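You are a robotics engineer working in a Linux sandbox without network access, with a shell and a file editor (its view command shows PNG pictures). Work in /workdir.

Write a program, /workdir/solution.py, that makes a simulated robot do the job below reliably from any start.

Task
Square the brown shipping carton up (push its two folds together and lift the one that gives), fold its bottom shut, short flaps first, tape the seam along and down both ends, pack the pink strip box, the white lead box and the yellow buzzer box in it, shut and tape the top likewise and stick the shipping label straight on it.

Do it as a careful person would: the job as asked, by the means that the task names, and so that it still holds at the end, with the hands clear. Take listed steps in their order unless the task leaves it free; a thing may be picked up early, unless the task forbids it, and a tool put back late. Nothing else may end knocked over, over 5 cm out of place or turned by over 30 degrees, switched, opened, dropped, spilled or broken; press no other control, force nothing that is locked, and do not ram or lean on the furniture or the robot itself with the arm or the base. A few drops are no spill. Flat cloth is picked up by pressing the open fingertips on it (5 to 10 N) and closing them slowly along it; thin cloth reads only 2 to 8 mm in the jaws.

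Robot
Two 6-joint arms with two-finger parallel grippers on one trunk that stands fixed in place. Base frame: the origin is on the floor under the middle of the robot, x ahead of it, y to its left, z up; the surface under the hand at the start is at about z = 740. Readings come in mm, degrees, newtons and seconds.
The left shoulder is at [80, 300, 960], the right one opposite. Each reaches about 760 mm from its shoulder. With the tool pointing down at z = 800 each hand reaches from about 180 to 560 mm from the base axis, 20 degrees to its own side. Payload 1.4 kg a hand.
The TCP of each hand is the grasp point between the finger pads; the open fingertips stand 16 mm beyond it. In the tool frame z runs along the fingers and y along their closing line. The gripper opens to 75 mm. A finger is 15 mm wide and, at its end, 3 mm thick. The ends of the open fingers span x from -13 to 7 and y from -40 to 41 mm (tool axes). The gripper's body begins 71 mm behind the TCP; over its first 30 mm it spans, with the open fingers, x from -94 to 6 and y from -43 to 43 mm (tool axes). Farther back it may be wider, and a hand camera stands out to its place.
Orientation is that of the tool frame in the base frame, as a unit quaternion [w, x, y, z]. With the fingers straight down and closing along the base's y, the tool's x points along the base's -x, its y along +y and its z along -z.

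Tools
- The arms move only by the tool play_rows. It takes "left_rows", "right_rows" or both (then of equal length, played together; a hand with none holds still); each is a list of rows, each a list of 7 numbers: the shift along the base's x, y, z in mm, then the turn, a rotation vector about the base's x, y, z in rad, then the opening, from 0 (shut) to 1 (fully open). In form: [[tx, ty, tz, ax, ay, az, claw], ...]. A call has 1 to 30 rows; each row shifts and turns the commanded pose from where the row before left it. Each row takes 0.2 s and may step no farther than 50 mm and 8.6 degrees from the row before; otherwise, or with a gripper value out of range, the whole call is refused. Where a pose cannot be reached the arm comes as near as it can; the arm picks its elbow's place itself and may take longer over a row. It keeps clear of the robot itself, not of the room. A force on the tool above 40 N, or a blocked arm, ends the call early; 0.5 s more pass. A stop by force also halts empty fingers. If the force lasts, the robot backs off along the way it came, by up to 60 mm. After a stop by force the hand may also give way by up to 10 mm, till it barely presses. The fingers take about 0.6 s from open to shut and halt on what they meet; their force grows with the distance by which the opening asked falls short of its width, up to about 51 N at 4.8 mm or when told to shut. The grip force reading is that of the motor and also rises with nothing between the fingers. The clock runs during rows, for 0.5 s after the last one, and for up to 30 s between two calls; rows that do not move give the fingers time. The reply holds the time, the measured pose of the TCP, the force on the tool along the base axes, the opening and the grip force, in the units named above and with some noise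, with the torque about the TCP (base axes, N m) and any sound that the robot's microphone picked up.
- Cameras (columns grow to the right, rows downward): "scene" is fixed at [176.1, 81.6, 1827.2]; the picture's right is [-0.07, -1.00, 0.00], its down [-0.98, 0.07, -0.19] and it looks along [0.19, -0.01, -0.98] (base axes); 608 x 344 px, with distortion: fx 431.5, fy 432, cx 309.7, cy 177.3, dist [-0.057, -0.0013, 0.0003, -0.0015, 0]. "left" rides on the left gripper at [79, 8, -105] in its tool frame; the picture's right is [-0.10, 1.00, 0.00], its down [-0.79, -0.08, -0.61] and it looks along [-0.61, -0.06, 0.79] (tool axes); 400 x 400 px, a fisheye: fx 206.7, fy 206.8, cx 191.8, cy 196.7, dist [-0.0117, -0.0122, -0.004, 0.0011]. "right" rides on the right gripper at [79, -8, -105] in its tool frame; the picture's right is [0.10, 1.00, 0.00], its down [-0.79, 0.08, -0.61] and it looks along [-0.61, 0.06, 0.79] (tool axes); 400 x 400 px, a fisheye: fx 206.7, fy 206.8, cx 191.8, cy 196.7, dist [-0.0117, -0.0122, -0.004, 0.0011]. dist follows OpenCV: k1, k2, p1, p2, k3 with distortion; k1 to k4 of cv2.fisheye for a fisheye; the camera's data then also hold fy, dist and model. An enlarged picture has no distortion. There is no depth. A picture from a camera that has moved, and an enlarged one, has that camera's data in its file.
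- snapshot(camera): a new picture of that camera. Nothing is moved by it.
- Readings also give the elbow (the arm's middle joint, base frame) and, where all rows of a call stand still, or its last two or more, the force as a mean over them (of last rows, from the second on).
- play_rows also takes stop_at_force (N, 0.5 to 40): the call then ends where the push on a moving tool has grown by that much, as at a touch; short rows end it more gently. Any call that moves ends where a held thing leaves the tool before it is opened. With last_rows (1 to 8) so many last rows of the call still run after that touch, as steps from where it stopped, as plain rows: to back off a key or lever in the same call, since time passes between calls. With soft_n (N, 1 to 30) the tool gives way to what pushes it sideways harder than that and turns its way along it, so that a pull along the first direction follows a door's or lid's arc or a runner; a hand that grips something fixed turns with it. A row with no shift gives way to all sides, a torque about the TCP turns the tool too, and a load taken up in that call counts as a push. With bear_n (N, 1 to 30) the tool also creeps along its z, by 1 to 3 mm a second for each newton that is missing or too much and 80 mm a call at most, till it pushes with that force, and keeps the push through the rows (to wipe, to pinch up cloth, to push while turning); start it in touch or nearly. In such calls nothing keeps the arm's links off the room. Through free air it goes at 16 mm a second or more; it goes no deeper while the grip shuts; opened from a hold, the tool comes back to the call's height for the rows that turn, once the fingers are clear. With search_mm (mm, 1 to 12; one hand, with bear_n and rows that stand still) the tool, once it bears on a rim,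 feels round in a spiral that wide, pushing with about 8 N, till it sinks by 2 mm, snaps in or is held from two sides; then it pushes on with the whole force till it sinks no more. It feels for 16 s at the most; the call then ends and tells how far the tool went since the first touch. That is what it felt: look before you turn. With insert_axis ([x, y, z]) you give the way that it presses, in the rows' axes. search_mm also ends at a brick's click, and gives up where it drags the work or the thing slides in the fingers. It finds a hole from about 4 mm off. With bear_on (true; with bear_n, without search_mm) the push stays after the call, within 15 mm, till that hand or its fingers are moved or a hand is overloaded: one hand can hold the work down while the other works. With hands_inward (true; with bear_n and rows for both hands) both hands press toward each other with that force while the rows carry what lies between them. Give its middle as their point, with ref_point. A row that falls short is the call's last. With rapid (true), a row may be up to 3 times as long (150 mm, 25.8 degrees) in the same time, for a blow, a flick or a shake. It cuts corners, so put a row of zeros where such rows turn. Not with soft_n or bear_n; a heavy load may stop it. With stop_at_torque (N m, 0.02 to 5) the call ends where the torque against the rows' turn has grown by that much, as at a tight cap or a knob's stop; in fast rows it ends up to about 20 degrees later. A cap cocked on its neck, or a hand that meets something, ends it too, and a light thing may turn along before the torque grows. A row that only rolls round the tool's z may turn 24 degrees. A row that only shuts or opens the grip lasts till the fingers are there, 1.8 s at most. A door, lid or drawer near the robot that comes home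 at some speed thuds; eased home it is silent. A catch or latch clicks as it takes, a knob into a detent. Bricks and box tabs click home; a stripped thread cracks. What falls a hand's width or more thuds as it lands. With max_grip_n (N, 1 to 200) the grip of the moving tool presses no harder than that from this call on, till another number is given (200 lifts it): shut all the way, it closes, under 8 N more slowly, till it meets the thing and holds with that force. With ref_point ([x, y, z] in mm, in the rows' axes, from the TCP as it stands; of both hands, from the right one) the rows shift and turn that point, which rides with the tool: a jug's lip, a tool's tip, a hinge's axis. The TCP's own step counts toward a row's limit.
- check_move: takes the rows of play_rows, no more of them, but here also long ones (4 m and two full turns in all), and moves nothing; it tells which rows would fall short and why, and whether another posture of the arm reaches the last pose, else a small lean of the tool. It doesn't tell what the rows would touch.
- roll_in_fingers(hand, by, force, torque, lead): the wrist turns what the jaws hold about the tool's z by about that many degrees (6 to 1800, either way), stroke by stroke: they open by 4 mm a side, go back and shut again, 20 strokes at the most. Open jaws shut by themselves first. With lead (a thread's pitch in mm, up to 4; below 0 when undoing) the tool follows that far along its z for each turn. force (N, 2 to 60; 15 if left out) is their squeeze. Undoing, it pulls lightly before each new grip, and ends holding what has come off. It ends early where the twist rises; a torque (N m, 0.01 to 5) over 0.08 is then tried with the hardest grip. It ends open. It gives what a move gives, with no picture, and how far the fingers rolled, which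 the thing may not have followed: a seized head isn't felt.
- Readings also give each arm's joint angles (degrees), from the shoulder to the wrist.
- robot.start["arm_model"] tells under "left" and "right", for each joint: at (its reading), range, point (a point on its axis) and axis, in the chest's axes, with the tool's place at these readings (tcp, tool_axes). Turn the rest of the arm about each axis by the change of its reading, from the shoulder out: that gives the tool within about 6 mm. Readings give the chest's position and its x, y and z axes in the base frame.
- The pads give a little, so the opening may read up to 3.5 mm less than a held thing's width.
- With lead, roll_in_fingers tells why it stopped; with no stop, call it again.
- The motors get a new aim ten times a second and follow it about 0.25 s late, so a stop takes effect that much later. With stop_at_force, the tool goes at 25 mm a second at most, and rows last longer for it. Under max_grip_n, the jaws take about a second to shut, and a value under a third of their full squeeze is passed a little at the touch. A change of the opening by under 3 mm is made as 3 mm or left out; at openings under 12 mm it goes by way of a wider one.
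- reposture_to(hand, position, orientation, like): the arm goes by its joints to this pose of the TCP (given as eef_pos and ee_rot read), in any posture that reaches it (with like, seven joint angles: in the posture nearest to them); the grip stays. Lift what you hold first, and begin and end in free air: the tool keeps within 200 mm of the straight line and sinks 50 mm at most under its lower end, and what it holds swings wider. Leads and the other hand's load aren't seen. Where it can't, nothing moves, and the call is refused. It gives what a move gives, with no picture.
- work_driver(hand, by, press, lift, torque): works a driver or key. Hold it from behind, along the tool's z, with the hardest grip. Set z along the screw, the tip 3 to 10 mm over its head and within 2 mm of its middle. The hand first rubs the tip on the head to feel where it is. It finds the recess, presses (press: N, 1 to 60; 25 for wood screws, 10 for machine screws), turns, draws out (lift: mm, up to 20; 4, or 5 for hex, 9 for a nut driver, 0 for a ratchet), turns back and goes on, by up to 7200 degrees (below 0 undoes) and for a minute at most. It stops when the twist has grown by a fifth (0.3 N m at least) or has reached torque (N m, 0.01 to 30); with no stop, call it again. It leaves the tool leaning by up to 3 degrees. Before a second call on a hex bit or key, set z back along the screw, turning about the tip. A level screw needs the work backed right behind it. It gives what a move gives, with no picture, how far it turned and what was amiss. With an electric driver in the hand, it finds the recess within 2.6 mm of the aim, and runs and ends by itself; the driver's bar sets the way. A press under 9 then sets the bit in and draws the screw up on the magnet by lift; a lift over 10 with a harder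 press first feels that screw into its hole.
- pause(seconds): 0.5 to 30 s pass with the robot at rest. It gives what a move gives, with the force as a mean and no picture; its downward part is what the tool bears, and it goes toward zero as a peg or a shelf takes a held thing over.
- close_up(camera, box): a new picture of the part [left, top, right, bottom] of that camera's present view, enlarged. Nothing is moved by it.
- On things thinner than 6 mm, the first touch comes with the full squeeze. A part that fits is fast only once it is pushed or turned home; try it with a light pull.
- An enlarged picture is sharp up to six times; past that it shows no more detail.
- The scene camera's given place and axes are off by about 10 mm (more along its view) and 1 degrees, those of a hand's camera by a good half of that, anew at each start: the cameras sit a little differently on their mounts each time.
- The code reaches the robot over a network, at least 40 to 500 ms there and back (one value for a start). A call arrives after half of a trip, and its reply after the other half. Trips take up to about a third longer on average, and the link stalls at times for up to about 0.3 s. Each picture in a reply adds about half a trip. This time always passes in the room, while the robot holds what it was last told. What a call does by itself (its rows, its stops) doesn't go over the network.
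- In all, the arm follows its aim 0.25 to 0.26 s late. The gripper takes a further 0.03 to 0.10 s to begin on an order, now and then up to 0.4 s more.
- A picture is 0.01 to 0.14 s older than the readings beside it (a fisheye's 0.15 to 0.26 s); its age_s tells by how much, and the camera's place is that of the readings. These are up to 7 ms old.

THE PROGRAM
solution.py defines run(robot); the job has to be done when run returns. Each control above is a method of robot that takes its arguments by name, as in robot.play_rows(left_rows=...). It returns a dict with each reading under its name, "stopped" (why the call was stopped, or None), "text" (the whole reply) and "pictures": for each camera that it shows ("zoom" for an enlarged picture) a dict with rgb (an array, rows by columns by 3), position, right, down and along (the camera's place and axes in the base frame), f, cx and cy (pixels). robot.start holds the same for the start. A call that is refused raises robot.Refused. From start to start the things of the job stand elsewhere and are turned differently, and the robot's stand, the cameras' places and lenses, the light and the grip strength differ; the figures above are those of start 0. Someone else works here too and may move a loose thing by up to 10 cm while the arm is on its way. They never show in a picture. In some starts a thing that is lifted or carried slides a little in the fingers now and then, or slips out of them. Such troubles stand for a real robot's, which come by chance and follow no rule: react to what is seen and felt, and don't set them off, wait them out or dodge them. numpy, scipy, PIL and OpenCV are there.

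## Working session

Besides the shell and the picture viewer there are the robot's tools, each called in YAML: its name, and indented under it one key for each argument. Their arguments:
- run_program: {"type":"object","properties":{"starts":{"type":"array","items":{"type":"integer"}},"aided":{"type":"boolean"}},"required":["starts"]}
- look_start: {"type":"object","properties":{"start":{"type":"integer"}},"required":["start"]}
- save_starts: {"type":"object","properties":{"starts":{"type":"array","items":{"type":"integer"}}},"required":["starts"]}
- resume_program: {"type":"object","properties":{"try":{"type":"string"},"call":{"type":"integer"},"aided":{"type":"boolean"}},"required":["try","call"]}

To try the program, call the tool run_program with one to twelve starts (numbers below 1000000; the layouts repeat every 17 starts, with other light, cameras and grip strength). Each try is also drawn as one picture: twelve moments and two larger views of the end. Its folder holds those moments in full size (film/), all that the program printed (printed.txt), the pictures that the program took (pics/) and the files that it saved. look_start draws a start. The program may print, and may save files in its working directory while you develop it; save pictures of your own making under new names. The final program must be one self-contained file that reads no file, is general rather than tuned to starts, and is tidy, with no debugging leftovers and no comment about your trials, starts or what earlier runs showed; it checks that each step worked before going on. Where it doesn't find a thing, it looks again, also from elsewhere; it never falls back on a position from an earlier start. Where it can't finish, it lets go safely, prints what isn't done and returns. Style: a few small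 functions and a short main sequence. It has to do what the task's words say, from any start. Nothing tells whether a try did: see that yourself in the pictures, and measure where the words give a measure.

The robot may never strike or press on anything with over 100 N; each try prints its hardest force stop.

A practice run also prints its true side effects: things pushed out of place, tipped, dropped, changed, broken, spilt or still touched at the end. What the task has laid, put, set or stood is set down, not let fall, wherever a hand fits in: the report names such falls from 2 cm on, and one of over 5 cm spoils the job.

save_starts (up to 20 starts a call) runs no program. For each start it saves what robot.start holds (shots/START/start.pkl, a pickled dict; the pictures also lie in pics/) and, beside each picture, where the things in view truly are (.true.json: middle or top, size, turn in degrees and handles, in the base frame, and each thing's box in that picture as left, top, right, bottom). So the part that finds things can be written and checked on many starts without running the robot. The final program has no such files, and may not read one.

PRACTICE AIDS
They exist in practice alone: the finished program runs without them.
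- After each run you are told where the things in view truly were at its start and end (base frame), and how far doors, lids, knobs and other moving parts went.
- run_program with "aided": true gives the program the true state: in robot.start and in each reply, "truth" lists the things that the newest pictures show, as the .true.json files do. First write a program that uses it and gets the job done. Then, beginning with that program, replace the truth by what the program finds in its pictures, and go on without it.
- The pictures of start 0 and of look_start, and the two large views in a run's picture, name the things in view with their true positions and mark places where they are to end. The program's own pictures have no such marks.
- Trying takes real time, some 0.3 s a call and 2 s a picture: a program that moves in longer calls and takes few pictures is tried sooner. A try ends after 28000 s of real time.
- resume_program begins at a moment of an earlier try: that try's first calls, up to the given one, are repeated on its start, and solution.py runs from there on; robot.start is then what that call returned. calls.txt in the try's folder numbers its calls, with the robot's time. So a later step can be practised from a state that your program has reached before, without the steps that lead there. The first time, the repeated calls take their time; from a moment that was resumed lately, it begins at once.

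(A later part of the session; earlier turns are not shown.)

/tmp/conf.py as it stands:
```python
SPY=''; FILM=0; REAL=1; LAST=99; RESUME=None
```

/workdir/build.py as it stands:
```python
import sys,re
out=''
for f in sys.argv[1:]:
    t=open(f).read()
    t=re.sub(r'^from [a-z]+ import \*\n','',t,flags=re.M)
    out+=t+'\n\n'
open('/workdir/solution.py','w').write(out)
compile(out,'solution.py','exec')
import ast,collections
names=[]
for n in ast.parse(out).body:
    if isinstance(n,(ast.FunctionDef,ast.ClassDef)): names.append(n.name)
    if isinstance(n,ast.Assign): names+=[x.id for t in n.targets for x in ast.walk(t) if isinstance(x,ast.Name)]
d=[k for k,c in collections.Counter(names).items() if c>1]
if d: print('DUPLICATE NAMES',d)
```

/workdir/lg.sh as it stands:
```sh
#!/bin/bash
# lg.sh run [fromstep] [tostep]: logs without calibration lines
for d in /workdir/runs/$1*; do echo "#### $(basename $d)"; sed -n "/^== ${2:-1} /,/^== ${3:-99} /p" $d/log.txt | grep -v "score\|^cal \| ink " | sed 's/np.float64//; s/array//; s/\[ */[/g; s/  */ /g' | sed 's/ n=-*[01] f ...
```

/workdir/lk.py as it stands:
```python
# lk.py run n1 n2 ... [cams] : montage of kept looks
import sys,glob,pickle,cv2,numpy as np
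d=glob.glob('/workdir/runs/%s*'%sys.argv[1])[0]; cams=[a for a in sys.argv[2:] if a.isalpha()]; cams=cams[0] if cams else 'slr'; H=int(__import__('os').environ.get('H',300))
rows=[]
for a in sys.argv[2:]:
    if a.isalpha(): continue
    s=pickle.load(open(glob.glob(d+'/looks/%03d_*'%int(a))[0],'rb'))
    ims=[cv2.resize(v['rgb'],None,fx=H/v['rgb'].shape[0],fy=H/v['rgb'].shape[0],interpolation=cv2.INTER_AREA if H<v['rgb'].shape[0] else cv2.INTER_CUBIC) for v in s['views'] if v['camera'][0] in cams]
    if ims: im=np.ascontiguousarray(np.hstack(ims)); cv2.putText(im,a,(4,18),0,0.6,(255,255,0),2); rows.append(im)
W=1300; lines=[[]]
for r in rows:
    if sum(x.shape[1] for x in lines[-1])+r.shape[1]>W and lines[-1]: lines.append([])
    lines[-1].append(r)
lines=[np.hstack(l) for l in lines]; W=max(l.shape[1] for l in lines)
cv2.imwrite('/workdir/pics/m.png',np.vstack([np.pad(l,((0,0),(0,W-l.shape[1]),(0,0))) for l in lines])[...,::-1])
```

```bash
cd /workdir; W=170 ./lg.sh 117_start5 3 4 | tr '\n' ';' | cut -c1-1500; echo; W=170 ./lg.sh 117_start0 3 4 | tr '\n' ';' | cut -c1-1500; H=320 python3 lk.py 117_start13 9 10 11
```

```text
#### 117_start5;== 3 square_up call 184 t225; #9 t232 slr [351. -58.3 747.6] yaw 11.7 tip 0 w=3 fit 0.31 | off [0.1 0.8] -0.5 tip 0; touch t238 l at [329. 151.5 755.1] err [-1.4 -0.2 0.1] 0.5deg F [0.5 3.7 8.6] w 0.0; touch t238 r at [405. -232.1 759.4] err [-3.4 5.1 3.7] 0.8deg F [2.2 -3.8 0.3] w 11.8; span 1 -2; span 7 -2; span 12 1; span 18 5; span 25 10; span 45 29; span 70 68; span 86 101; squared t250 l at [329.8 150.6 755.3] err [-0.7 -1.1 0.2] 0.8deg F [-1.2 3.3 8.7] w 0.0; squared t250 r at [374.1 -93.9 903.3] err [-5.5 5.1 -3.9] 1.8deg F [5.1 -2.1 0.1] w 11.8; left off t253 l at [319.1 191.2 755. ] err [-2.2 -4.5 -0. ] 1.3deg F [3.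 -1.4 -1.9] w 0.0; left off t253 r at [374.5 -95. 902. ] err [-5.2 4. -2.3] 1.7deg F [3.2 -0.1 5.1] w 12.2; #10 t255 slr [337.1 28.6 818.9] yaw 8.4 tip 0 w=88 fit 0.42 | off [2.1 0.9] 0.1 tip 0;== 4 stand_bottom_up call 212 t255;

#### 117_start0;== 3 square_up call 133 t172; #5 t180 slr [334.7 -12.8 745.9] yaw 12.5 tip 0 w=1 fit 0.28 | off [1. 0.1] -0.2 tip 0; touch t187 l at [306.3 198.2 753.6] err [-4.6 -0.4 -1.5] 0.7deg F [-1.7 0.5 7.9] w 0.0; touch t187 r at [391.9 -184.2 758.8] err [-2.2 5. 3.1] 0.7deg F [1.3 -1.7 0.3] w 11.8; span 1 -2; span 7 -0; span 12 2; span 18 7; span 25 10; span 45 29; span 70 68; span 86 99; squared t199 l at [303. 196.7 753.6] err [-7.9 -1.9 -1.5] 1.3deg F [-0.8 1.4 4.8] w 0.0; squared t199 r at [358.8 -46.5 905.3] err [-4.8 4.8 -2. ] 2.0deg F [1.8 -1.4 -1.6] w 12.0; left off t201 l at [303.8 243. 755.1] err [2.7 0.5 0. ] 0.8deg F [-1.2 -1.9 1.6] w 0.0; left off t201 r at [358.9 -49.9 900.6] err [-4.6 1.4 -3.6] 1.4deg F [3.9 0.5 6.2] w 12.4; #6 t204 slr [314.2 73.2 818.8] yaw 11.1 tip 0 w=87 fit 0.32 | off [1.4 -0.2] 0.3 tip 0;== 4 stand_bottom_up call 161 t204;
```

View /workdir/pics/m.png

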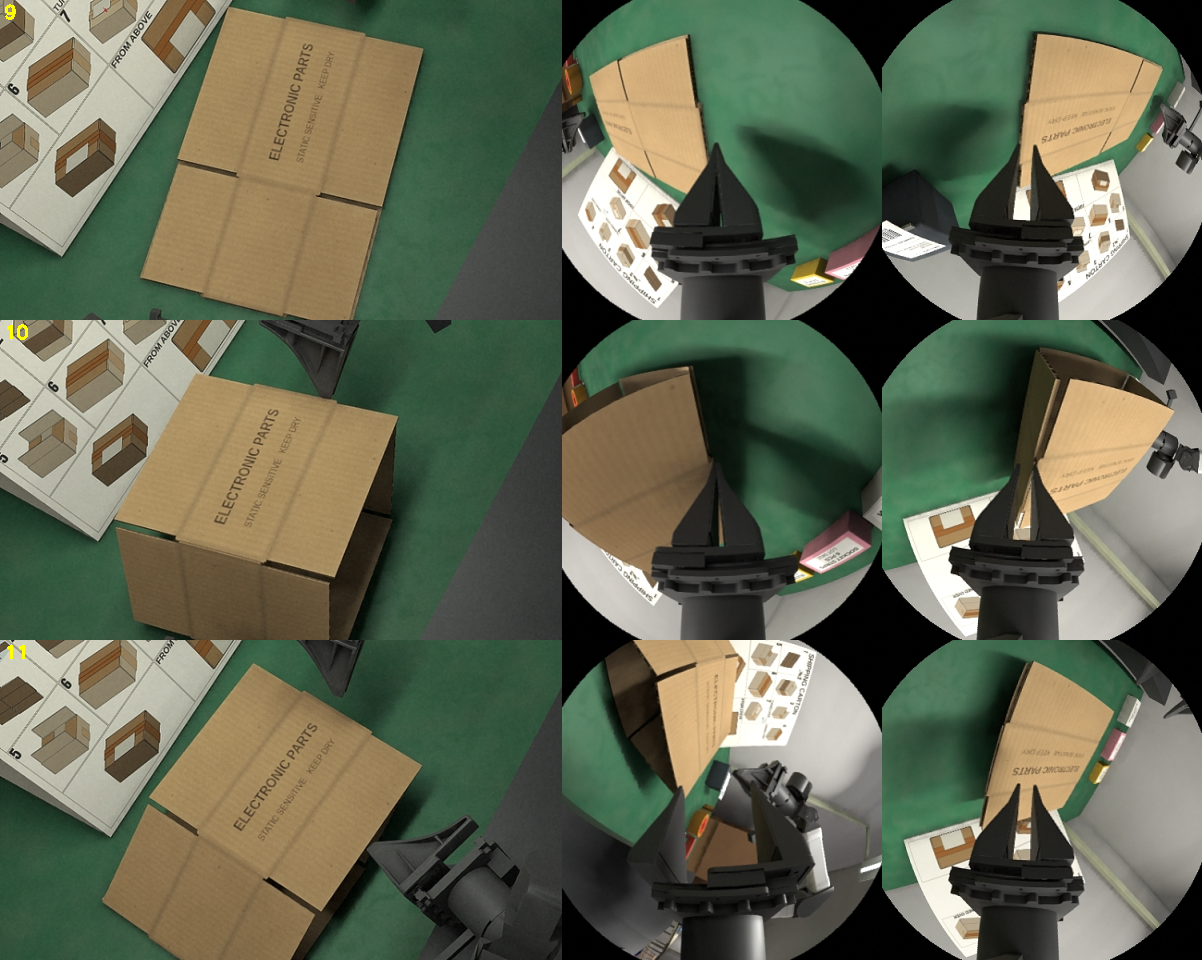

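```bash
cd /workdir; wc -l fin/*.py; cat d.sh; cat fin/job.py
```

```text
   108 fin/cal.py
    46 fin/cam.py
    47 fin/carton.py
   117 fin/dev.py
   118 fin/hands.py
   686 fin/job.py
   134 fin/kin.py
    49 fin/mask.py
    71 fin/plan.py
   237 fin/rig.py
   126 fin/see.py
    90 fin/things.py
   119 fin/track.py
   201 fin/world.py
    22 fin/x1.py
  2171 total
# d.sh REAL LAST [run step]
cd /workdir; echo "SPY='$SPY'; FILM=${FILM:-0}; REAL=$1; LAST=$2; RESUME=$([ -n "$3" ] && echo "('$3',$4)" || echo None)" > /tmp/conf.py
python3 build.py fin/{kin,cam,plan,rig,mask,cal,see,things,carton,hands,track,world,job,dev}.py /tmp/conf.py
[ -n "$3" ] && python3 -c "
import pickle; print('resume at call',pickle.load(open('/workdir/runs/$3/ck%02d.pkl'%$4,'rb'))['dev']['n'])"; true
from world import *

LYING = pose((0, 0, 0), turn(X, 90))
BOTTOM_UP, UPRIGHT = TABLE + 178, TABLE + 103
BOX_PLACES = {'white': ((-52, 14), 34, 10), 'yellow': ((61, 14), -26, -18), 'pink': ((0, -12), 0, -2)}
GUN_BALLS = vec((-135, -17, 0, 22), (-95, -17, 0, 22), (-50, -17, 0, 25), (36, 8, 0, 58), (100, -30, 0, 30), (138, -48, 0, 28))
TAPE_RUN = {'up': [(126, -52, 25), (126, -34, 25), (126, -16, 25)],
            'over': [(132, -4, 25), (132, 22, 24), (112, 26, 23), (96, 24, 22), (94, 20, 22)],
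            'first half': [(92, 14, 22), (65, 14, 21), (35, 14, 20), (5, 14, 18)],
            'second half': [(-25, 14, 6), (-60, 14, -10), (-92, 14, -25)],
            'edge': [(-104, 14, -30)],
            'round': [(-120, 22, -38), (-138, 16, -48), (-138, -16, -55), (-134, -22, -55)],
            'down': [(-126, -22, -55), (-126, -40, -55), (-126, -56, -55)],
            'cut': [(-132, -58, -28)],
            'away': [(-160, -72, -25)]}
TIPPING = [(0, 882), (15, 898), (30, 903), (45, 898), (60, 880), (72, 855), (80, 835), (82, 819)]


def carry(arm, grip=None, spheres=(), weight=0.0, middle=NONE, point=None):
    """Tell an arm what it holds with this grip, or that it is empty."""
    back = np.eye(4) if grip is None else inv(grip)
    arm.held = [(*apply(back, sphere[:3]), sphere[3]) for sphere in spheres]
    arm.weight, arm.weight_at, arm.point = weight, apply(back, middle), TIP if point is None else apply(back, point)


def box_balls(name):
    return [(x * (BOXES[name][0] / 2 - 25), 0, 0, 30) for x in (-1, 0, 1)]


def grip_ease(rig, name, B, grip):
    return ease(rig, 'left', [shifted(B @ grip, z * Z) for z in (0, 55)], solid(rig, name), 75)


def packing_grip(rig, name, B):
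    """The grip on a box at B with which it goes into the carton, and how easily the hand takes it."""
    grips = [pose(R=turn(Z, a)) @ box_grip(BOXES[name], *BOX_PLACES[name][1:]) for a in (0, 180)]
    return max(((grip, grip_ease(rig, name, B, grip)) for grip in grips), key=lambda g: g[1])


def pick_box(rig, name, grip):
    """Lift a box with the left hand; tells whether the hand has it."""
    left = rig.arms['left']
    B = reach_thing(rig, 'left', name, lambda B: shifted(B @ grip, 60 * Z), 1)
    for height in (27, 0):
        rig.move({'left': shifted(B @ grip, height * Z)}, speed=60)
        rig.settle('left')
    if arrived(rig, 'left'):
        rig.grip({'left': 0}, max_grip_n=25)
    status(rig, 'grip', ['left'])  #D
    if abs(left.width - BOXES[name][1] + 1) < 4:
        carry(left, grip, box_balls(name), 1.5)
        del rig.blocks[name]
        lift(rig, 'left', by=52 * Z)
        if abs(left.width - BOXES[name][1] + 1) < 4:
            return True
    carry(left)
    rig.grip({'left': 1}, max_grip_n=200)
    lift(rig, 'left', by=60 * Z)
    locate(rig, name)
    return False


def release_box(rig, name):
    left = rig.arms['left']
    carry(left)
    rig.move({'left': shifted(left.at(), 1 * Z)})
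    rig.grip({'left': (BOXES[name][1] + 13) / 75}, max_grip_n=200)


def out_of_the_way(rig, name, B):
    corners = apply(B, CUBE * BOXES[name] / 2)
    return corners[:, 1].min() > 280 or corners[:, 0].min() > 570 and corners[:, 1].min() > 100


def parking(rig, name):
    """A grip on a box and a free place on the left, out of the carton's way, from which the box can be packed."""
    size, B = BOXES[name], rig.things[name]
    others = [rig.blocks[other] for other in BOXES if other != name and other in rig.blocks]

    def grip_for(flip, off, tilt, side):
        grip = box_grip(size, off, tilt)
        return pose(R=turn(Z, flip)) @ about(grip[:3, 3], X, side) @ grip

    def spot_worth(spot):
        P = pose((*spot[:2], B[2, 3]), turn(Z, spot[2]))
        rim = apply(P, block(size))
        if not out_of_the_way(rig, name, P) or rim[:, 0].min() < rig.edge + 10 or clearance(np.c_[rim, np.full(len(rim), 22)], others) < 0:
            return -99
        return min(packing_grip(rig, name, P)[1], ease(rig, 'left', [shifted(P @ grip, z * Z) for z in (0, 55)], solid(rig, name), 75))
    grips = itertools.product((0, 180), (0, -20, 20), range(-60, 41, 10), (0, -12, 12))
    way, value = choose(grips, lambda g: 0.04 * abs(g[1]) + 0.06 * abs(g[2]) + 0.3 * abs(g[3]), lambda g: grip_ease(rig, name, B, grip_for(*g)))
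    grip = grip_for(*way)
    spots = itertools.product(range(240, 641, 20), range(310, 511, 15), range(0, 360, 20))
    spot, room = choose(spots, lambda s: 0.01 * np.hypot(s[0] - B[0, 3], s[1] - 400) + 0.5 * abs(np.sin(np.radians(s[2]))), spot_worth)
    log('parking', name, way, '%.0f' % value, spot, '%.0f' % room)  #D
    return (grip, pose((*spot[:2], B[2, 3]), turn(Z, spot[2]))) if min(value, room) > 0 else None


def clear_site(rig):
    """Move the boxes that are in the carton's way, or that cannot be packed from where they are."""
    for _ in range(7):
        awkward = [name for name in BOXES for B in [rig.things[name]] if not out_of_the_way(rig, name, B) or packing_grip(rig, name, B)[1] < 3]
        if not awkward:
            return
        plans = ((name, parking(rig, name)) for name in sorted(awkward, key=lambda name: -rig.things[name][1, 3]))
        name, (grip, P) = next(((name, plan) for name, plan in plans if plan), (None, (None, None)))
        check(name, 'no free place for the boxes')
        if pick_box(rig, name, grip):
            rig.travel('left', shifted(P @ grip, 52 * Z), speed=120)
            rig.move({'left': shifted(P @ grip, 12 * Z)}, speed=70)
            rig.settle('left')
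            rig.move({'left': shifted(P @ grip, -4 * Z)}, speed=30)
            release_box(rig, name)
            lift(rig, 'left', by=60 * Z)
            remember(rig, name, P)
            locate(rig, name)
    raise Failed('the boxes could not be moved aside')


def lying_carton(middle, walls=2):
    """The carton whose flat outline has this middle, with its walls at an angle."""
    flat = Carton(pose((*middle[:2, 3], TABLE + 6.6), middle[:3, :3]) @ pose((-2, -50.5, 0), turn(X, 90)), walls=2)
    return flat.changed(walls=walls)


def under(carton):
    """The frame on the table under the middle of a lying carton's lower wall."""
    return carton.S @ pose(-carton.slant() - (0, 2, 50.5), turn(X, -90))


def lip_hover(S):
    return lip_tool(S, 8, -28) @ pose((16, 0, -12))


def squaring_poses(S):
    carton = Carton(S, walls=2)
    folds, square = fold_tools(under(carton), 0, (10, 14)), carton.changed(walls=87).S @ pose(-50 * X)
    return {'left': [folds['left'], lip_hover(square), lip_hover(square @ pose(-18 * X)), lip_tool(square, 22)], 'right': [folds['right']]}


def draw_flat(rig):
    """Press on the flat carton with both hands and draw it to where it can be squared up."""
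    S, will_do = site(rig, lying_carton(seam_frame(400, -35, TABLE, 5)), squaring_poses, (0, 7, -7, 14))
    goal = pose((*apply(S, (2, 0, -50.5))[:2], TABLE + 5), S[:3, :3] @ turn(X, -90))
    for _ in range(7):
        T = rig.things['flat']
        if will_do(lying_carton(T).S):
            return
        far, angle = gap(T, goal)
        step = blend(T, goal, min(1, 45 / max(angle, 1)))
        across = turn(Z, azimuth_of(step[:3, :3] @ T[0, :3]) / -2) @ Y
        spots = {hand: apply(inv(T), T[:3, 3] + SIDE[hand] * 95 * across) + 6 * Z for hand in SIDE}

        def presses(F, up=0):
            return {hand: natural(hand, p, np.interp(np.linalg.norm(p - arm_base(hand)), (480, 600), (5, 24))) for hand in SIDE for p in [apply(F, spots[hand] + up * Z)]}
        for hand, P in presses(T, 55).items():
            rig.travel(hand, P, 0)
        if gap(T, locate(rig, 'flat'))[0] > 20:
            continue
        rig.move(presses(T, 10))
        rig.settle(*SIDE)
        rig.move(presses(T), push=dict.fromkeys(SIDE, -6 * Z), speed=30)
        for s in np.r_[np.linspace(0.15, 1, 3 + int(far / 50)), 1]:
            goals = presses(pose(blend(T, step, s)[:3, 3], blend(T, step, s * s)[:3, :3]))
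            ahead = {hand: (apply(P, TIP) - apply(rig.arms[hand].at(), TIP)) * (1, 1, 0) for hand, P in goals.items()}
            pushes = {hand: 3.5 * way / max(8, np.linalg.norm(way)) - 6 * Z for hand, way in ahead.items()}
            rig.firm({hand: [P] for hand, P in goals.items()}, pushes, dict.fromkeys(SIDE, Z), speed=60)
        status(rig, 'drawn')  #D
        rig.relax(*SIDE)
        rig.move({hand: arm.at() for hand, arm in rig.arms.items()}, push=dict.fromkeys(SIDE, NONE))
        lift(rig, *SIDE, by=55 * Z)
        remember(rig, 'flat', step)
        locate(rig, 'flat')
    raise Failed('the flat carton could not be drawn into place')


def span(rig):
    return np.linalg.norm(np.subtract(*(apply(arm.at(), TIP) for arm in rig.arms.values())))


def push_folds(rig, effort):
    """Stand a left finger behind one fold, push the other against it and lift that one as it gives."""
    start = rig.carton.angles['walls'] * (rig.carton.angles['walls'] > 6)
    reach(rig, lambda S: fold_tools(under(rig.carton), start, (12, 14), 50), {'left': 0, 'right': 0.16}, 'walls')
    F, u = under(rig.carton), rig.carton.S[:3, 0]

    def push_to(angle, force):
        rig.move(fold_tools(F, angle), push={'left': force * u - 5 * Z, 'right': -force * turn(F[:3, 1], -0.33 * angle) @ u}, speed=40)
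    rig.move(fold_tools(F, start, (7, 11), 14), speed=70)
    rig.settle(*SIDE)
    rig.move(fold_tools(F, start, (6, 10), 1.5), push={'left': -4 * Z, 'right': -1.5 * Z * (start == 0)}, speed=30)
    F = shifted(F, u * (apply(inv(F) @ rig.arms['left'].at(), TIP)[0] + 115))
    rig.move(fold_tools(F, start, (0, -4)), push={'left': 3 * u - 5 * Z, 'right': -4 * u - Z}, speed=25)
    status(rig, 'touch')  #D
    flat = span(rig)
    for angle, force in ((1, effort), (7, effort), (12, effort - 2), (18, 13), (25, 10), (45, 7), (70, 5), (86, 4)):
        if angle > start:
            push_to(angle, force)
            log('    span', angle, '%.0f' % (flat - span(rig)))  #D
        if angle == 45 and start == 0 and flat - span(rig) < 12:
            push_to(20, 3)
            push_to(4, 1)
            break
    status(rig, 'squared')  #D
    rig.move({'left': rig.arms['left'].aim, 'right': shifted(rig.arms['right'].aim, -3 * Z)}, push={'left': -2 * Z, 'right': -0.5 * u - 5 * Z})
    rig.move({'left': shifted(rig.arms['left'].aim, -45 * u)}, push={'left': -Z}, speed=50)
    status(rig, 'left off')  #D
    lift(rig, 'left', by=-15 * u + 70 * Z)
    see_carton(rig, 'walls', walls=86 if angle > 45 else 2)


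def square_up(rig):
    """Square the lying carton; the right hand ends holding its walls upright."""
    note_carton(rig, lying_carton(rig.things.pop('flat')))
    del rig.blocks['flat']
    for effort in (20, 24, 27, 27):
        push_folds(rig, effort)
        if rig.carton.angles['walls'] > 70:
            return
        lift(rig, 'right', by=30 * rig.carton.S[:3, 0] + 50 * Z)
        see_carton(rig, 'walls')
    raise Failed('the carton did not square up')


def stand_up(rig, goal, along, leaving={}):
    """Take the lying carton by a place along its upper flap and stand it on the goal, while the other hand may leave it."""
    left = rig.arms['left']
    reach(rig, lambda S: {'left': lip_hover(far_wall_frame(rig) @ pose(along * X))}, 0.8, *(['walls'] if leaving else []))
    check(rig.carton.angles['walls'] > 60, 'the carton has fallen flat again')
    S = far_wall_frame(rig) @ pose(along * X)
    pivot = apply(S, (0, -79, -103 if rig.carton.angles['other'] else -178))

    def tilted(angle, off):
        edge = apply(S, (0, 77, 77))
        return shifted(lip_tool(S, off), apply(about(pivot, S[:3, 0], -angle), edge) - edge)
    rig.move({'left': [shifted(lip_tool(S, 10, 0), -12 * S[:3, 0]), lip_tool(S, 22)]}, speed=50)
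    rig.settle('left')
    rig.move({'left': tilted(1, 11)}, {'left': 26 / 75}, speed=60)
    rig.move({'left': [tilted(8, 6), tilted(16, 2), tilted(24, 0)], **leaving}, {'left': 0}, dict.fromkeys(leaving, NONE), speed=160)
    status(rig, 'lip', ['left'])  #D
    check(1.5 < left.width < 6, 'the flap was not caught')
    if leaving:
        rig.move({'right': shifted(rig.arms['right'].aim, 90 * S[:3, 0] + 40 * S[:3, 2] - 20 * Z), 'left': shifted(left.aim, 25 * Z)})
    first, last = left.aim, hang_tool(goal @ pose(along * X))
    rig.move({'left': [shifted(blend(first, last, s), (46 * np.sin(np.pi * s) + 24 * s) * Z) for s in np.linspace(0, 1, 7)[1:]]})
    rig.settle('left')
    rig.grip({'left': 0}, max_grip_n=3)
    rig.move({'left': last}, speed=25)
    rig.settle('left', tries=2)
    rig.grip({'left': 0}, max_grip_n=200)
    status(rig, 'stood', ['left'])  #D


def far_wall_frame(rig):
    """The opening as it will be when the walls are square and the far wall has stayed in place."""
    return rig.carton.S @ pose(rig.carton.slant() - 77 * Y)


def by_far_wall(S, **angles):
    """The carton whose far wall stands as that of a square carton at S does."""
    return Carton(S @ pose(77 * Y - Carton(S, **angles).slant()), **angles)


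def long_flap_poses(S):
    return {'left': [flap_tool(S, 0, 70, 155), flap_tool(S, 69), flap_tool(S, 66, 62, 150)],
            'right': [bridge_tool(S, (-52, -44, 2)), near_tool(S, -14, 60)]}


def stand_bottom_up(rig):
    """Stand the squared carton on its top flaps, and bend its corners past square so that they stay open."""
    left, right = rig.arms['left'], rig.arms['right']
    goal = site(rig, Carton(seam_frame(385, -40, BOTTOM_UP)), lambda S: {'left': [hang_tool(S @ pose(-50 * X)), flap_tool(S, 69)], 'right': [end_tool(S, 'right', (70, 81, 97), 42)]})[0]
    u = rig.carton.S[:3, 0]
    stand_up(rig, goal, -50, {'right': [shifted(right.aim, 30 * u + 40 * Z), shifted(right.aim, 70 * u + 50 * Z)]})
    note_carton(rig, by_far_wall(goal, walls=40))
    see_carton(rig, 'walls')
    S = far_wall_frame(rig)
    rig.travel('right', end_tool(S, 'right', (70, 81, 97), 42), 0.5)
    rig.settle('right')
    rig.move({'right': end_tool(S, 'right', (40, 81, 46), 42)}, speed=60)
    rig.settle('right')
    rig.move({'right': end_tool(S, 'right', (40, 77, 46), 42)}, {'right': 0}, rest=3)
    status(rig, 'handover')  #D
    check(1.5 < right.width < 6, 'the carton was not handed over')
    rig.grip({'left': 40 / 75})
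    rig.move({'left': [shifted(left.aim, S[:3, :3] @ by) for by in ((-35, 0, 40), (-80, -15, 55), (-130, -40, 55))], 'right': right.aim}, push={'left': NONE, 'right': -2 * Z})
< truncated lines 309-412 >
...ig, rig.carton.changed(far=68, left=89, right=89))
    S = push_near_flap(rig)
    rig.grip({'left': 16 / 75})
    rig.move({'left': [flap_tool(S, 68, 58, 112), flap_tool(S, 66, 62, 150)]}, speed=40)
    rig.move({'right': end_tool(S, 'right', (-10, 0, 3), 34)}, {'right': 40 / 75}, {'right': -14 * Z}, speed=30)
    see_carton(rig, 'far', 'near', near=90, far=90)  #D
    rig.move({'right': [end_tool(S, 'right', p, 34) for p in ((0, 0, 40), (40, 0, 85))]}, push={'right': NONE})
    see_carton(rig, 'far', 'near', near=46, far=46)
    check(min(rig.carton.angles['near'], rig.carton.angles['far']) > 30, 'the long flaps did not fold')


def slide_carton(rig, goal, will_do):
    """Take the standing carton between the open jaws by two opposite edges and slide it to the goal."""
    def corners(S, out=0, up=0):
        return {hand: shifted(corner_tool(S, hand, out), up * Z) for hand in SIDE}

    def squeeze(S):
        return {hand: SIDE[hand] * 6 * S[:3, :3] @ unit((114, -79, 0)) for hand in SIDE}
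    for _ in range(4):
        if will_do(rig.carton.S):
            return
        S = reach(rig, lambda S: corners(S, 42, 15), 0.75)
        rig.move(corners(S, 16))
        rig.settle(*SIDE)
        rig.move(corners(S), push=squeeze(S), speed=30)
        way = [blend(S, goal, s) for s in np.linspace(0, 1, 7)[1:]]
        rig.move({hand: [corners(G)[hand] for G in way] for hand in SIDE}, push={hand: [squeeze(G)[hand] for G in way] for hand in SIDE}, speed=60)
        rig.settle(*SIDE, within=3, tries=2)
        status(rig, 'slid')  #D
        rig.move({hand: [corners(goal, 16)[hand], corners(goal, 42, 15)[hand]] for hand in SIDE}, push=dict.fromkeys(SIDE, NONE), speed=60)
        see_carton(rig, expected=goal)
    check((gap(rig.carton.S, goal) < vec(35, 10)).all(), 'the carton could not be slid into place')


def pick_gun(rig, grip):
    right = rig.arms['right']
    for _ in range(3):
        G = reach_thing(rig, 'right', 'gun', lambda G: shifted(G @ grip, 80 * Z), 0.75)
        for height in (32, 0):
            rig.move({'right': shifted(G @ grip, height * Z)}, speed=70)
            rig.settle('right')
        if arrived(rig, 'right'):
            rig.grip({'right': 0})
            carry(right, grip, GUN_BALLS, 4.7, (20, -5, 0), ROLLER)
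        lift(rig, 'right', by=30 * Z)
        status(rig, 'gun', ['right'])  #D
        if 12 < right.width < 35:
            del rig.blocks['gun']
            return G
        carry(right)
        rig.grip({'right': 0.75})
        lift(rig, 'right')
    raise Failed('the tape gun could not be picked up')


def put_gun(rig, G, grip):
    right = rig.arms['right']
    rig.move({'right': shifted(G @ grip, 18 * Z)}, speed=80)
    rig.settle('right')
    rig.move({'right': shifted(G @ grip, -3 * Z)}, speed=30)
    carry(right)
    rig.move({'right': G @ grip})
    rig.grip({'right': 0.75})
    lift(rig, 'right', by=80 * Z)
    remember(rig, 'gun', G)


def turning_grip(rig, G):
    """The grip by which the gun is moved from or to its own place G."""
    grips = {tilt: tool((-58, -17, -6), slanted(0, tilt), x=-X, point=NONE) for tilt in range(25, 51, 5)}
    return grips[choose(grips, lambda tilt: 0.1 * tilt, lambda tilt: min(rig.arms['right'].margin(shifted(G @ grips[tilt], z * Z)) for z in (0, 80)))[0]]


def shift_gun(rig, goal, grip):
    """Set the gun, which lies on its side, down elsewhere; returns where it lay."""
    G = pick_gun(rig, grip)
    rig.move({'right': [shifted(blend(G, goal, s) @ grip, 30 * Z) for s in (0.25, 0.5, 0.75, 1)]})
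    put_gun(rig, goal, grip)
    return G


def gun_bulk(G):
    return np.c_[apply(G, GUN_BALLS[:, :3]), GUN_BALLS[:, 3]]


def gun_stand(rig):
    """A place near the gun's own from which the hand can take it the way that taping needs."""
    home, blocks = rig.things['gun'], solid(rig, 'gun', 'carton')
    turning = turning_grip(rig, home)

    def worth(change):
        G = slid(home, change)
        parts = gun_bulk(G)
        fits = min(-315 - (parts[:, 1] + parts[:, 3]).max(), parts[3, 0] - rig.edge - 70, parts[2, 0] - rig.edge, parts[:, 1].min() - rig.wall + 1270) + 10
        fits = min(fits, clearance(parts, blocks[1:]) - 5, *(clearance(gun_bulk(blend(home, G, s)), blocks[1:]) - min(5, clearance(gun_bulk(home), blocks[1:])) + 10 for s in (0.2, 0.4, 0.7)))
        return fits if fits < 0 else min(fits, *(ease(rig, 'right', [shifted(G @ grip, z * Z) for z in (0, 80)], blocks, 56) for grip in (turning, GRIP_TO_TAPE)))
    change, value = choose(itertools.product(range(-220, 81, 20), range(-140, 161, 20), range(0, 91, 10)), lambda c: 0.02 * np.linalg.norm(c), worth)
    log('gun stand', change, '%.0f' % value)  #D
    return slid(home, change)


def taping_poses(S):
    run = [TAPE_RUN[part][-1] for part in ('second half', 'round', 'down', 'away')] + [(140, -52, 25)]
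    return {'right': [gun_at(S, *step) @ GRIP_TO_TAPE for step in run], 'left': [end_tool(S, 'left', (80, 0, 3), 34), side_tool(S, (10, 100, 25))]}


def gun_room(S, blocks):
    """How far the running gun keeps from the room, the robot and the arm that holds the carton."""
    start, end = ([gun_bulk(gun_at(S, *step)) for step in steps] for steps in ([(150, -52, 25)], TAPE_RUN['round'][1:3] + TAPE_RUN['down'][2:]))
    return min(clearance(np.vstack(start), blocks[1:]), clearance(np.vstack(end), blocks[1:], whole_arm('left', side_tool(S, (40, 50, 0)), 0)) + 12)


def run_gun(rig, S, part, pressing=NONE, speed=35):
    """Run the roller along a part of the seam, pressing with a force given in the carton's axes."""
    force = S[:3, :3] @ pressing
    bearing = {'right': unit(force)} if force.any() else None
    rig.firm({'right': [gun_at(S, *step) @ rig.gun_grip for step in TAPE_RUN[part]]}, {'right': force}, bearing, speed=speed, spin=14 if part == 'cut' else 25)
    gunlog(rig, S, part)  #D


def tape_seam(rig):
    """Hold the long flaps down and tape up one end, along the seam and down the other end."""
    left, right = rig.arms['left'], rig.arms['right']
    usual = Carton(seam_frame(390, -80, rig.carton.S[2, 3], 45), **rig.carton.angles)
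    slide_carton(rig, *site(rig, usual, taping_poses, (0, -8, 8, -16, 16, -24), gun_room))
    go_to_posture(rig, 'left')
    if rig.gun_home is None:
        rig.gun_home = shift_gun(rig, gun_stand(rig), turning_grip(rig, rig.things['gun']))
    stand, rig.gun_grip = pick_gun(rig, GRIP_TO_TAPE), GRIP_TO_TAPE
    lift(rig, 'right', by=90 * Z)
    S = reach(rig, lambda S: {'left': end_tool(S, 'left', (80, 0, 68), 34)}, 1, 'near', 'far')
    rig.move({'left': end_tool(S, 'left', (80, 0, 20), 34)}, push={'left': -6 * Z}, speed=40)
    rig.move({'left': end_tool(S, 'left', (80, 0, 3), 34)}, {'left': 40 / 75}, {'left': -14 * Z}, speed=30)
    note_carton(rig, rig.carton.changed(near=90, far=90))
    rig.travel('right', gun_at(S, 160, -30, 25) @ rig.gun_grip)
    rig.settle('right')
    S = see_carton(rig, 'near', 'far')
    check(min(rig.carton.angles['near'], rig.carton.angles['far']) > 75, 'the long flaps are not held shut')
    gunlog(rig, S, 'ready')  #D
    rig.move({'right': gun_at(S, 140, -52, 25) @ rig.gun_grip})
    rig.settle('right')
    run_gun(rig, S, 'up', -5 * X, 25)
    run_gun(rig, S, 'over')
    run_gun(rig, S, 'first half', -5 * Z)
    rig.move({'left': [shifted(left.aim, 25 * Z), shifted(left.aim, 35 * Z + 70 * S[:3, 1]), side_tool(S, (-50, 135, 25))]}, {'left': 0}, {'left': NONE})
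    run_gun(rig, S, 'second half', -5 * Z)
    rig.move({'left': [side_tool(S, (10, 100, 25)), side_tool(S, (40, 50, 25))]})
    rig.move({'left': side_tool(S, (40, 50, 0))}, push={'left': -12 * Z}, speed=40)
    run_gun(rig, S, 'edge', -5 * Z)
    run_gun(rig, S, 'round')
    run_gun(rig, S, 'down', 5 * X, 25)
    run_gun(rig, S, 'cut', 3 * X)
    rig.relax('right')
    run_gun(rig, S, 'away', speed=30)
    rig.relax('right')
    rig.move({'left': [side_tool(S, (40, 55, 30)), side_tool(S, (-30, 130, 30))]}, push={'left': NONE})
    go_to_posture(rig, 'left')
    lift(rig, 'right', by=150 * Z)
    rig.travel('right', shifted(stand @ rig.gun_grip, 70 * Z))
    put_gun(rig, stand, rig.gun_grip)
    see_carton(rig, 'near', 'far')
    check(min(rig.carton.angles['near'], rig.carton.angles['far']) > 75, 'the tape does not hold the seam')


def tipping_poses(S):
    frames = [pose((*S[:2, 3], z), S[:3, :3] @ turn(X, -angle)) for angle, z in TIPPING[::2] + TIPPING[-1:]]
    return {hand: [clamp_tool(K, hand, 15) for K in frames] for hand in SIDE}


def packing_tool(S, name, height=0):
    """The hand with a box at this height over its place in the carton; it leans, as it is wider than the box."""
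    (along, lean), off, tilt = BOX_PLACES[name]
    aside = np.sign(lean) * np.interp(height, (48, 130), (16, 6))
    T = S @ pose((along, aside, BOXES[name][2] / 2 - 92 + height), turn(Z, 180)) @ box_grip(BOXES[name], off, tilt)
    T = about(T[:3, 3], S[:3, 1], np.interp(height, (85, 130, 180), (tilt, min(tilt, 0), min(tilt, -6))) - tilt) @ T
    return about(T[:3, 3] + 72 * Z, S[:3, 0], lean * np.interp(height, (48, 130), (1, 0))) @ T


def packing_poses(S):
    folding = {hand: [end_tool(S, hand, SHORT_FOLD[0][:3], *SHORT_FOLD[0][3:])] for hand in SIDE}
    return {**folding, 'left': folding['left'] + [packing_tool(S, name, 180) for name in BOXES]}


def turn_over(rig):
    """Tip the carton on its side between both hands, then stand it up by a top flap."""
    goal, will_do = site(rig, Carton(seam_frame(415, 0, BOTTOM_UP), **rig.carton.angles), tipping_poses)
    slide_carton(rig, goal, will_do)
    clear_site(rig)

    def clamps(K, out=0):
        return {hand: clamp_tool(K, hand, out) for hand in SIDE}
    K = reach(rig, lambda S: clamps(shifted(S, -51.5 * Z), 30), 0.73) @ pose(-51.5 * Z)
    rig.move(clamps(K, 12))
    rig.settle(*SIDE)
    rig.move(clamps(K), push={hand: SIDE[hand] * 10 * K[:3, 0] for hand in SIDE}, speed=30)
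    way = [pose((*G[:2, 3], z), G[:3, :3] @ turn(X, -angle)) for angle, z in TIPPING for G in [blend(K, goal, angle / 82)]]
    rig.move({hand: [clamps(G)[hand] for G in way] for hand in SIDE}, speed=60)
    status(rig, 'tipped')  #D
    rig.move({hand: [clamps(way[-1], 12)[hand], shifted(clamps(way[-1], 25)[hand], 20 * Z)] for hand in SIDE}, push=dict.fromkeys(SIDE, NONE), speed=60)
    rig.carton = Carton(pose((*goal[:2, 3], TABLE + 79), goal[:3, :3] @ turn(X, -90)) @ pose(50.5 * Z), **rig.carton.angles).turned_over()
    see_carton(rig)
    lift(rig, *SIDE, by=70 * Z)
    go_to_posture(rig, 'right')
    place = site(rig, Carton(seam_frame(385, 45, UPRIGHT), other=90), packing_poses)[0]
    stand_up(rig, place, -5)
    rig.move({'left': rig.arms['left'].aim}, {'left': 0.7}, {'left': NONE}, rest=2)
    lift(rig, 'left', by=-55 * rig.arms['left'].aim[:3, 2])
    see_carton(rig, *FLAPS, expected=place)


def lower_box(rig, name):
    """Lower the held box to the carton's floor; tells whether it got there."""
    left = rig.arms['left']
    S = reach(rig, lambda S: {'left': packing_tool(S, name, 180)}, None)
    for height in (130, 85, 48, 22, -2):
        rig.move({'left': packing_tool(S, name, height)}, speed=70 if height > 30 else 35)
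        rig.settle('left', tries=2 if height > 0 else 0)
        status(rig, 'down %d' % height, ['left'])  #D
        if left.at()[2, 3] > left.aim[2, 3] + 13:
            rig.move({'left': [packing_tool(S, name, back) for back in (48, 85, 130, 180) if back > height]})
            return False
    release_box(rig, name)
    rig.move({'left': [packing_tool(S, name, height) for height in (35, 85, 130, 175)]})
    return True


def pack(rig):
    """Set the three boxes down side by side in the carton."""
    for name in BOX_PLACES:
        check(any(pick_box(rig, name, packing_grip(rig, name, rig.things[name])[0]) for _ in range(4)), 'the %s box could not be picked up' % name)
        check(any(lower_box(rig, name) for _ in range(3)), 'the %s box does not go into the carton' % name)
        del rig.things[name]
        see_carton(rig)
        boxlog(rig)  #D


def label_tool(S, grip, back, height):
    return S @ pose((-back, -33, height + 2), turn(Z, 180)) @ grip


def label_pull(F, azimuth, pitch):
    """The hand before the label's free end, on it, and peeling it off the feeder."""
    grip = F @ label_grip(azimuth, pitch)
    return [F @ label_grip(azimuth, pitch, -30), grip, shifted(grip, -25 * F[:3, 0] + 20 * Z), shifted(F @ label_grip(azimuth, pitch - 8), -40 * F[:3, 0] + 120 * Z)]


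def stick_label(rig):
    """Pull the label off the feeder, lay it on the top along the seam and press it on."""
    right, F = rig.arms['right'], rig.things['label']
    ways = itertools.product(range(-40, 41, 10), (30, 22, 38, 46))
    way, value = choose(ways, lambda w: 0.1 * abs(w[0]) + 0.2 * abs(w[1] - 30), lambda w: ease(rig, 'right', label_pull(F, *w), solid(rig, 'label'), 40))
    log('label grip', way, value)  #D
    grip = label_grip(way[0], way[1] + 2)
    usual = Carton(seam_frame(400, 20, UPRIGHT, 0), **rig.carton.angles)
    slide_carton(rig, *site(rig, usual, lambda S: {'right': [label_tool(S, grip, 23, 110), label_tool(S, grip, 0, 6), label_tool(S, grip, -50, 22)]}, range(-30, 31, 10)))
    go_to_posture(rig, 'left')
    F = reach_thing(rig, 'right', 'label', lambda F: F @ label_grip(*way, -30), 40 / 75)
    rig.move({'right': F @ label_grip(*way)}, speed=40)
    rig.settle('right')
    rig.grip({'right': 0})
    rig.move({'right': label_pull(F, *way)[2:]}, speed=50)
    labellog(rig, 'up')  #D
    right.held = [(-3, 0, 40, 42), (-3, 0, 90, 42)]
    S = reach(rig, lambda S: {'right': label_tool(S, grip, 23, 112)}, None)
    labellog(rig, 'over')  #D
    for back, height in ((23, 85), (15, 60), (5, 35), (0, 15), (0, 6)):
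        rig.move({'right': label_tool(S, grip, back, height)}, speed=40)
        rig.settle('right')

    def dab(along, height):
        return aimed(apply(S, (along, -33, height + 5)), -68, 48)
    rig.travel('left', dab(-40, 40), 0)
    rig.move({'left': dab(-40, 0)}, push={'left': -7 * Z}, speed=30)
    rig.move({'right': label_tool(S, grip, 0, 11)}, {'right': 14 / 75})
    rig.move({'right': shifted(label_tool(S, grip, 0, 22), -47 * unit(right.aim[:3, 2] * (1, 1, 0)))}, speed=30)
    right.held = ()
    go_to_posture(rig, 'right')
    for along in (0, 40):
        lift(rig, 'left', by=14 * Z)
        rig.move({'left': dab(along, 14)})
        rig.move({'left': dab(along, 0)}, push={'left': -7 * Z}, speed=30)
        status(rig, 'dab', ['left'])  #D
    lift(rig, 'left')
    labellog(rig, 'end')  #D


def put_gun_back(rig):
    shift_gun(rig, rig.gun_home, turning_grip(rig, rig.gun_home))


def withdraw(rig):
    for hand in SIDE:
        go_to_posture(rig, hand)


STEPS = [survey, clear_site, draw_flat, square_up, stand_bottom_up, fold_bottom_short_flaps, fold_long_flaps, tape_seam, turn_over, pack,
         fold_top_short_flaps, fold_long_flaps, tape_seam, put_gun_back, stick_label, withdraw]
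```

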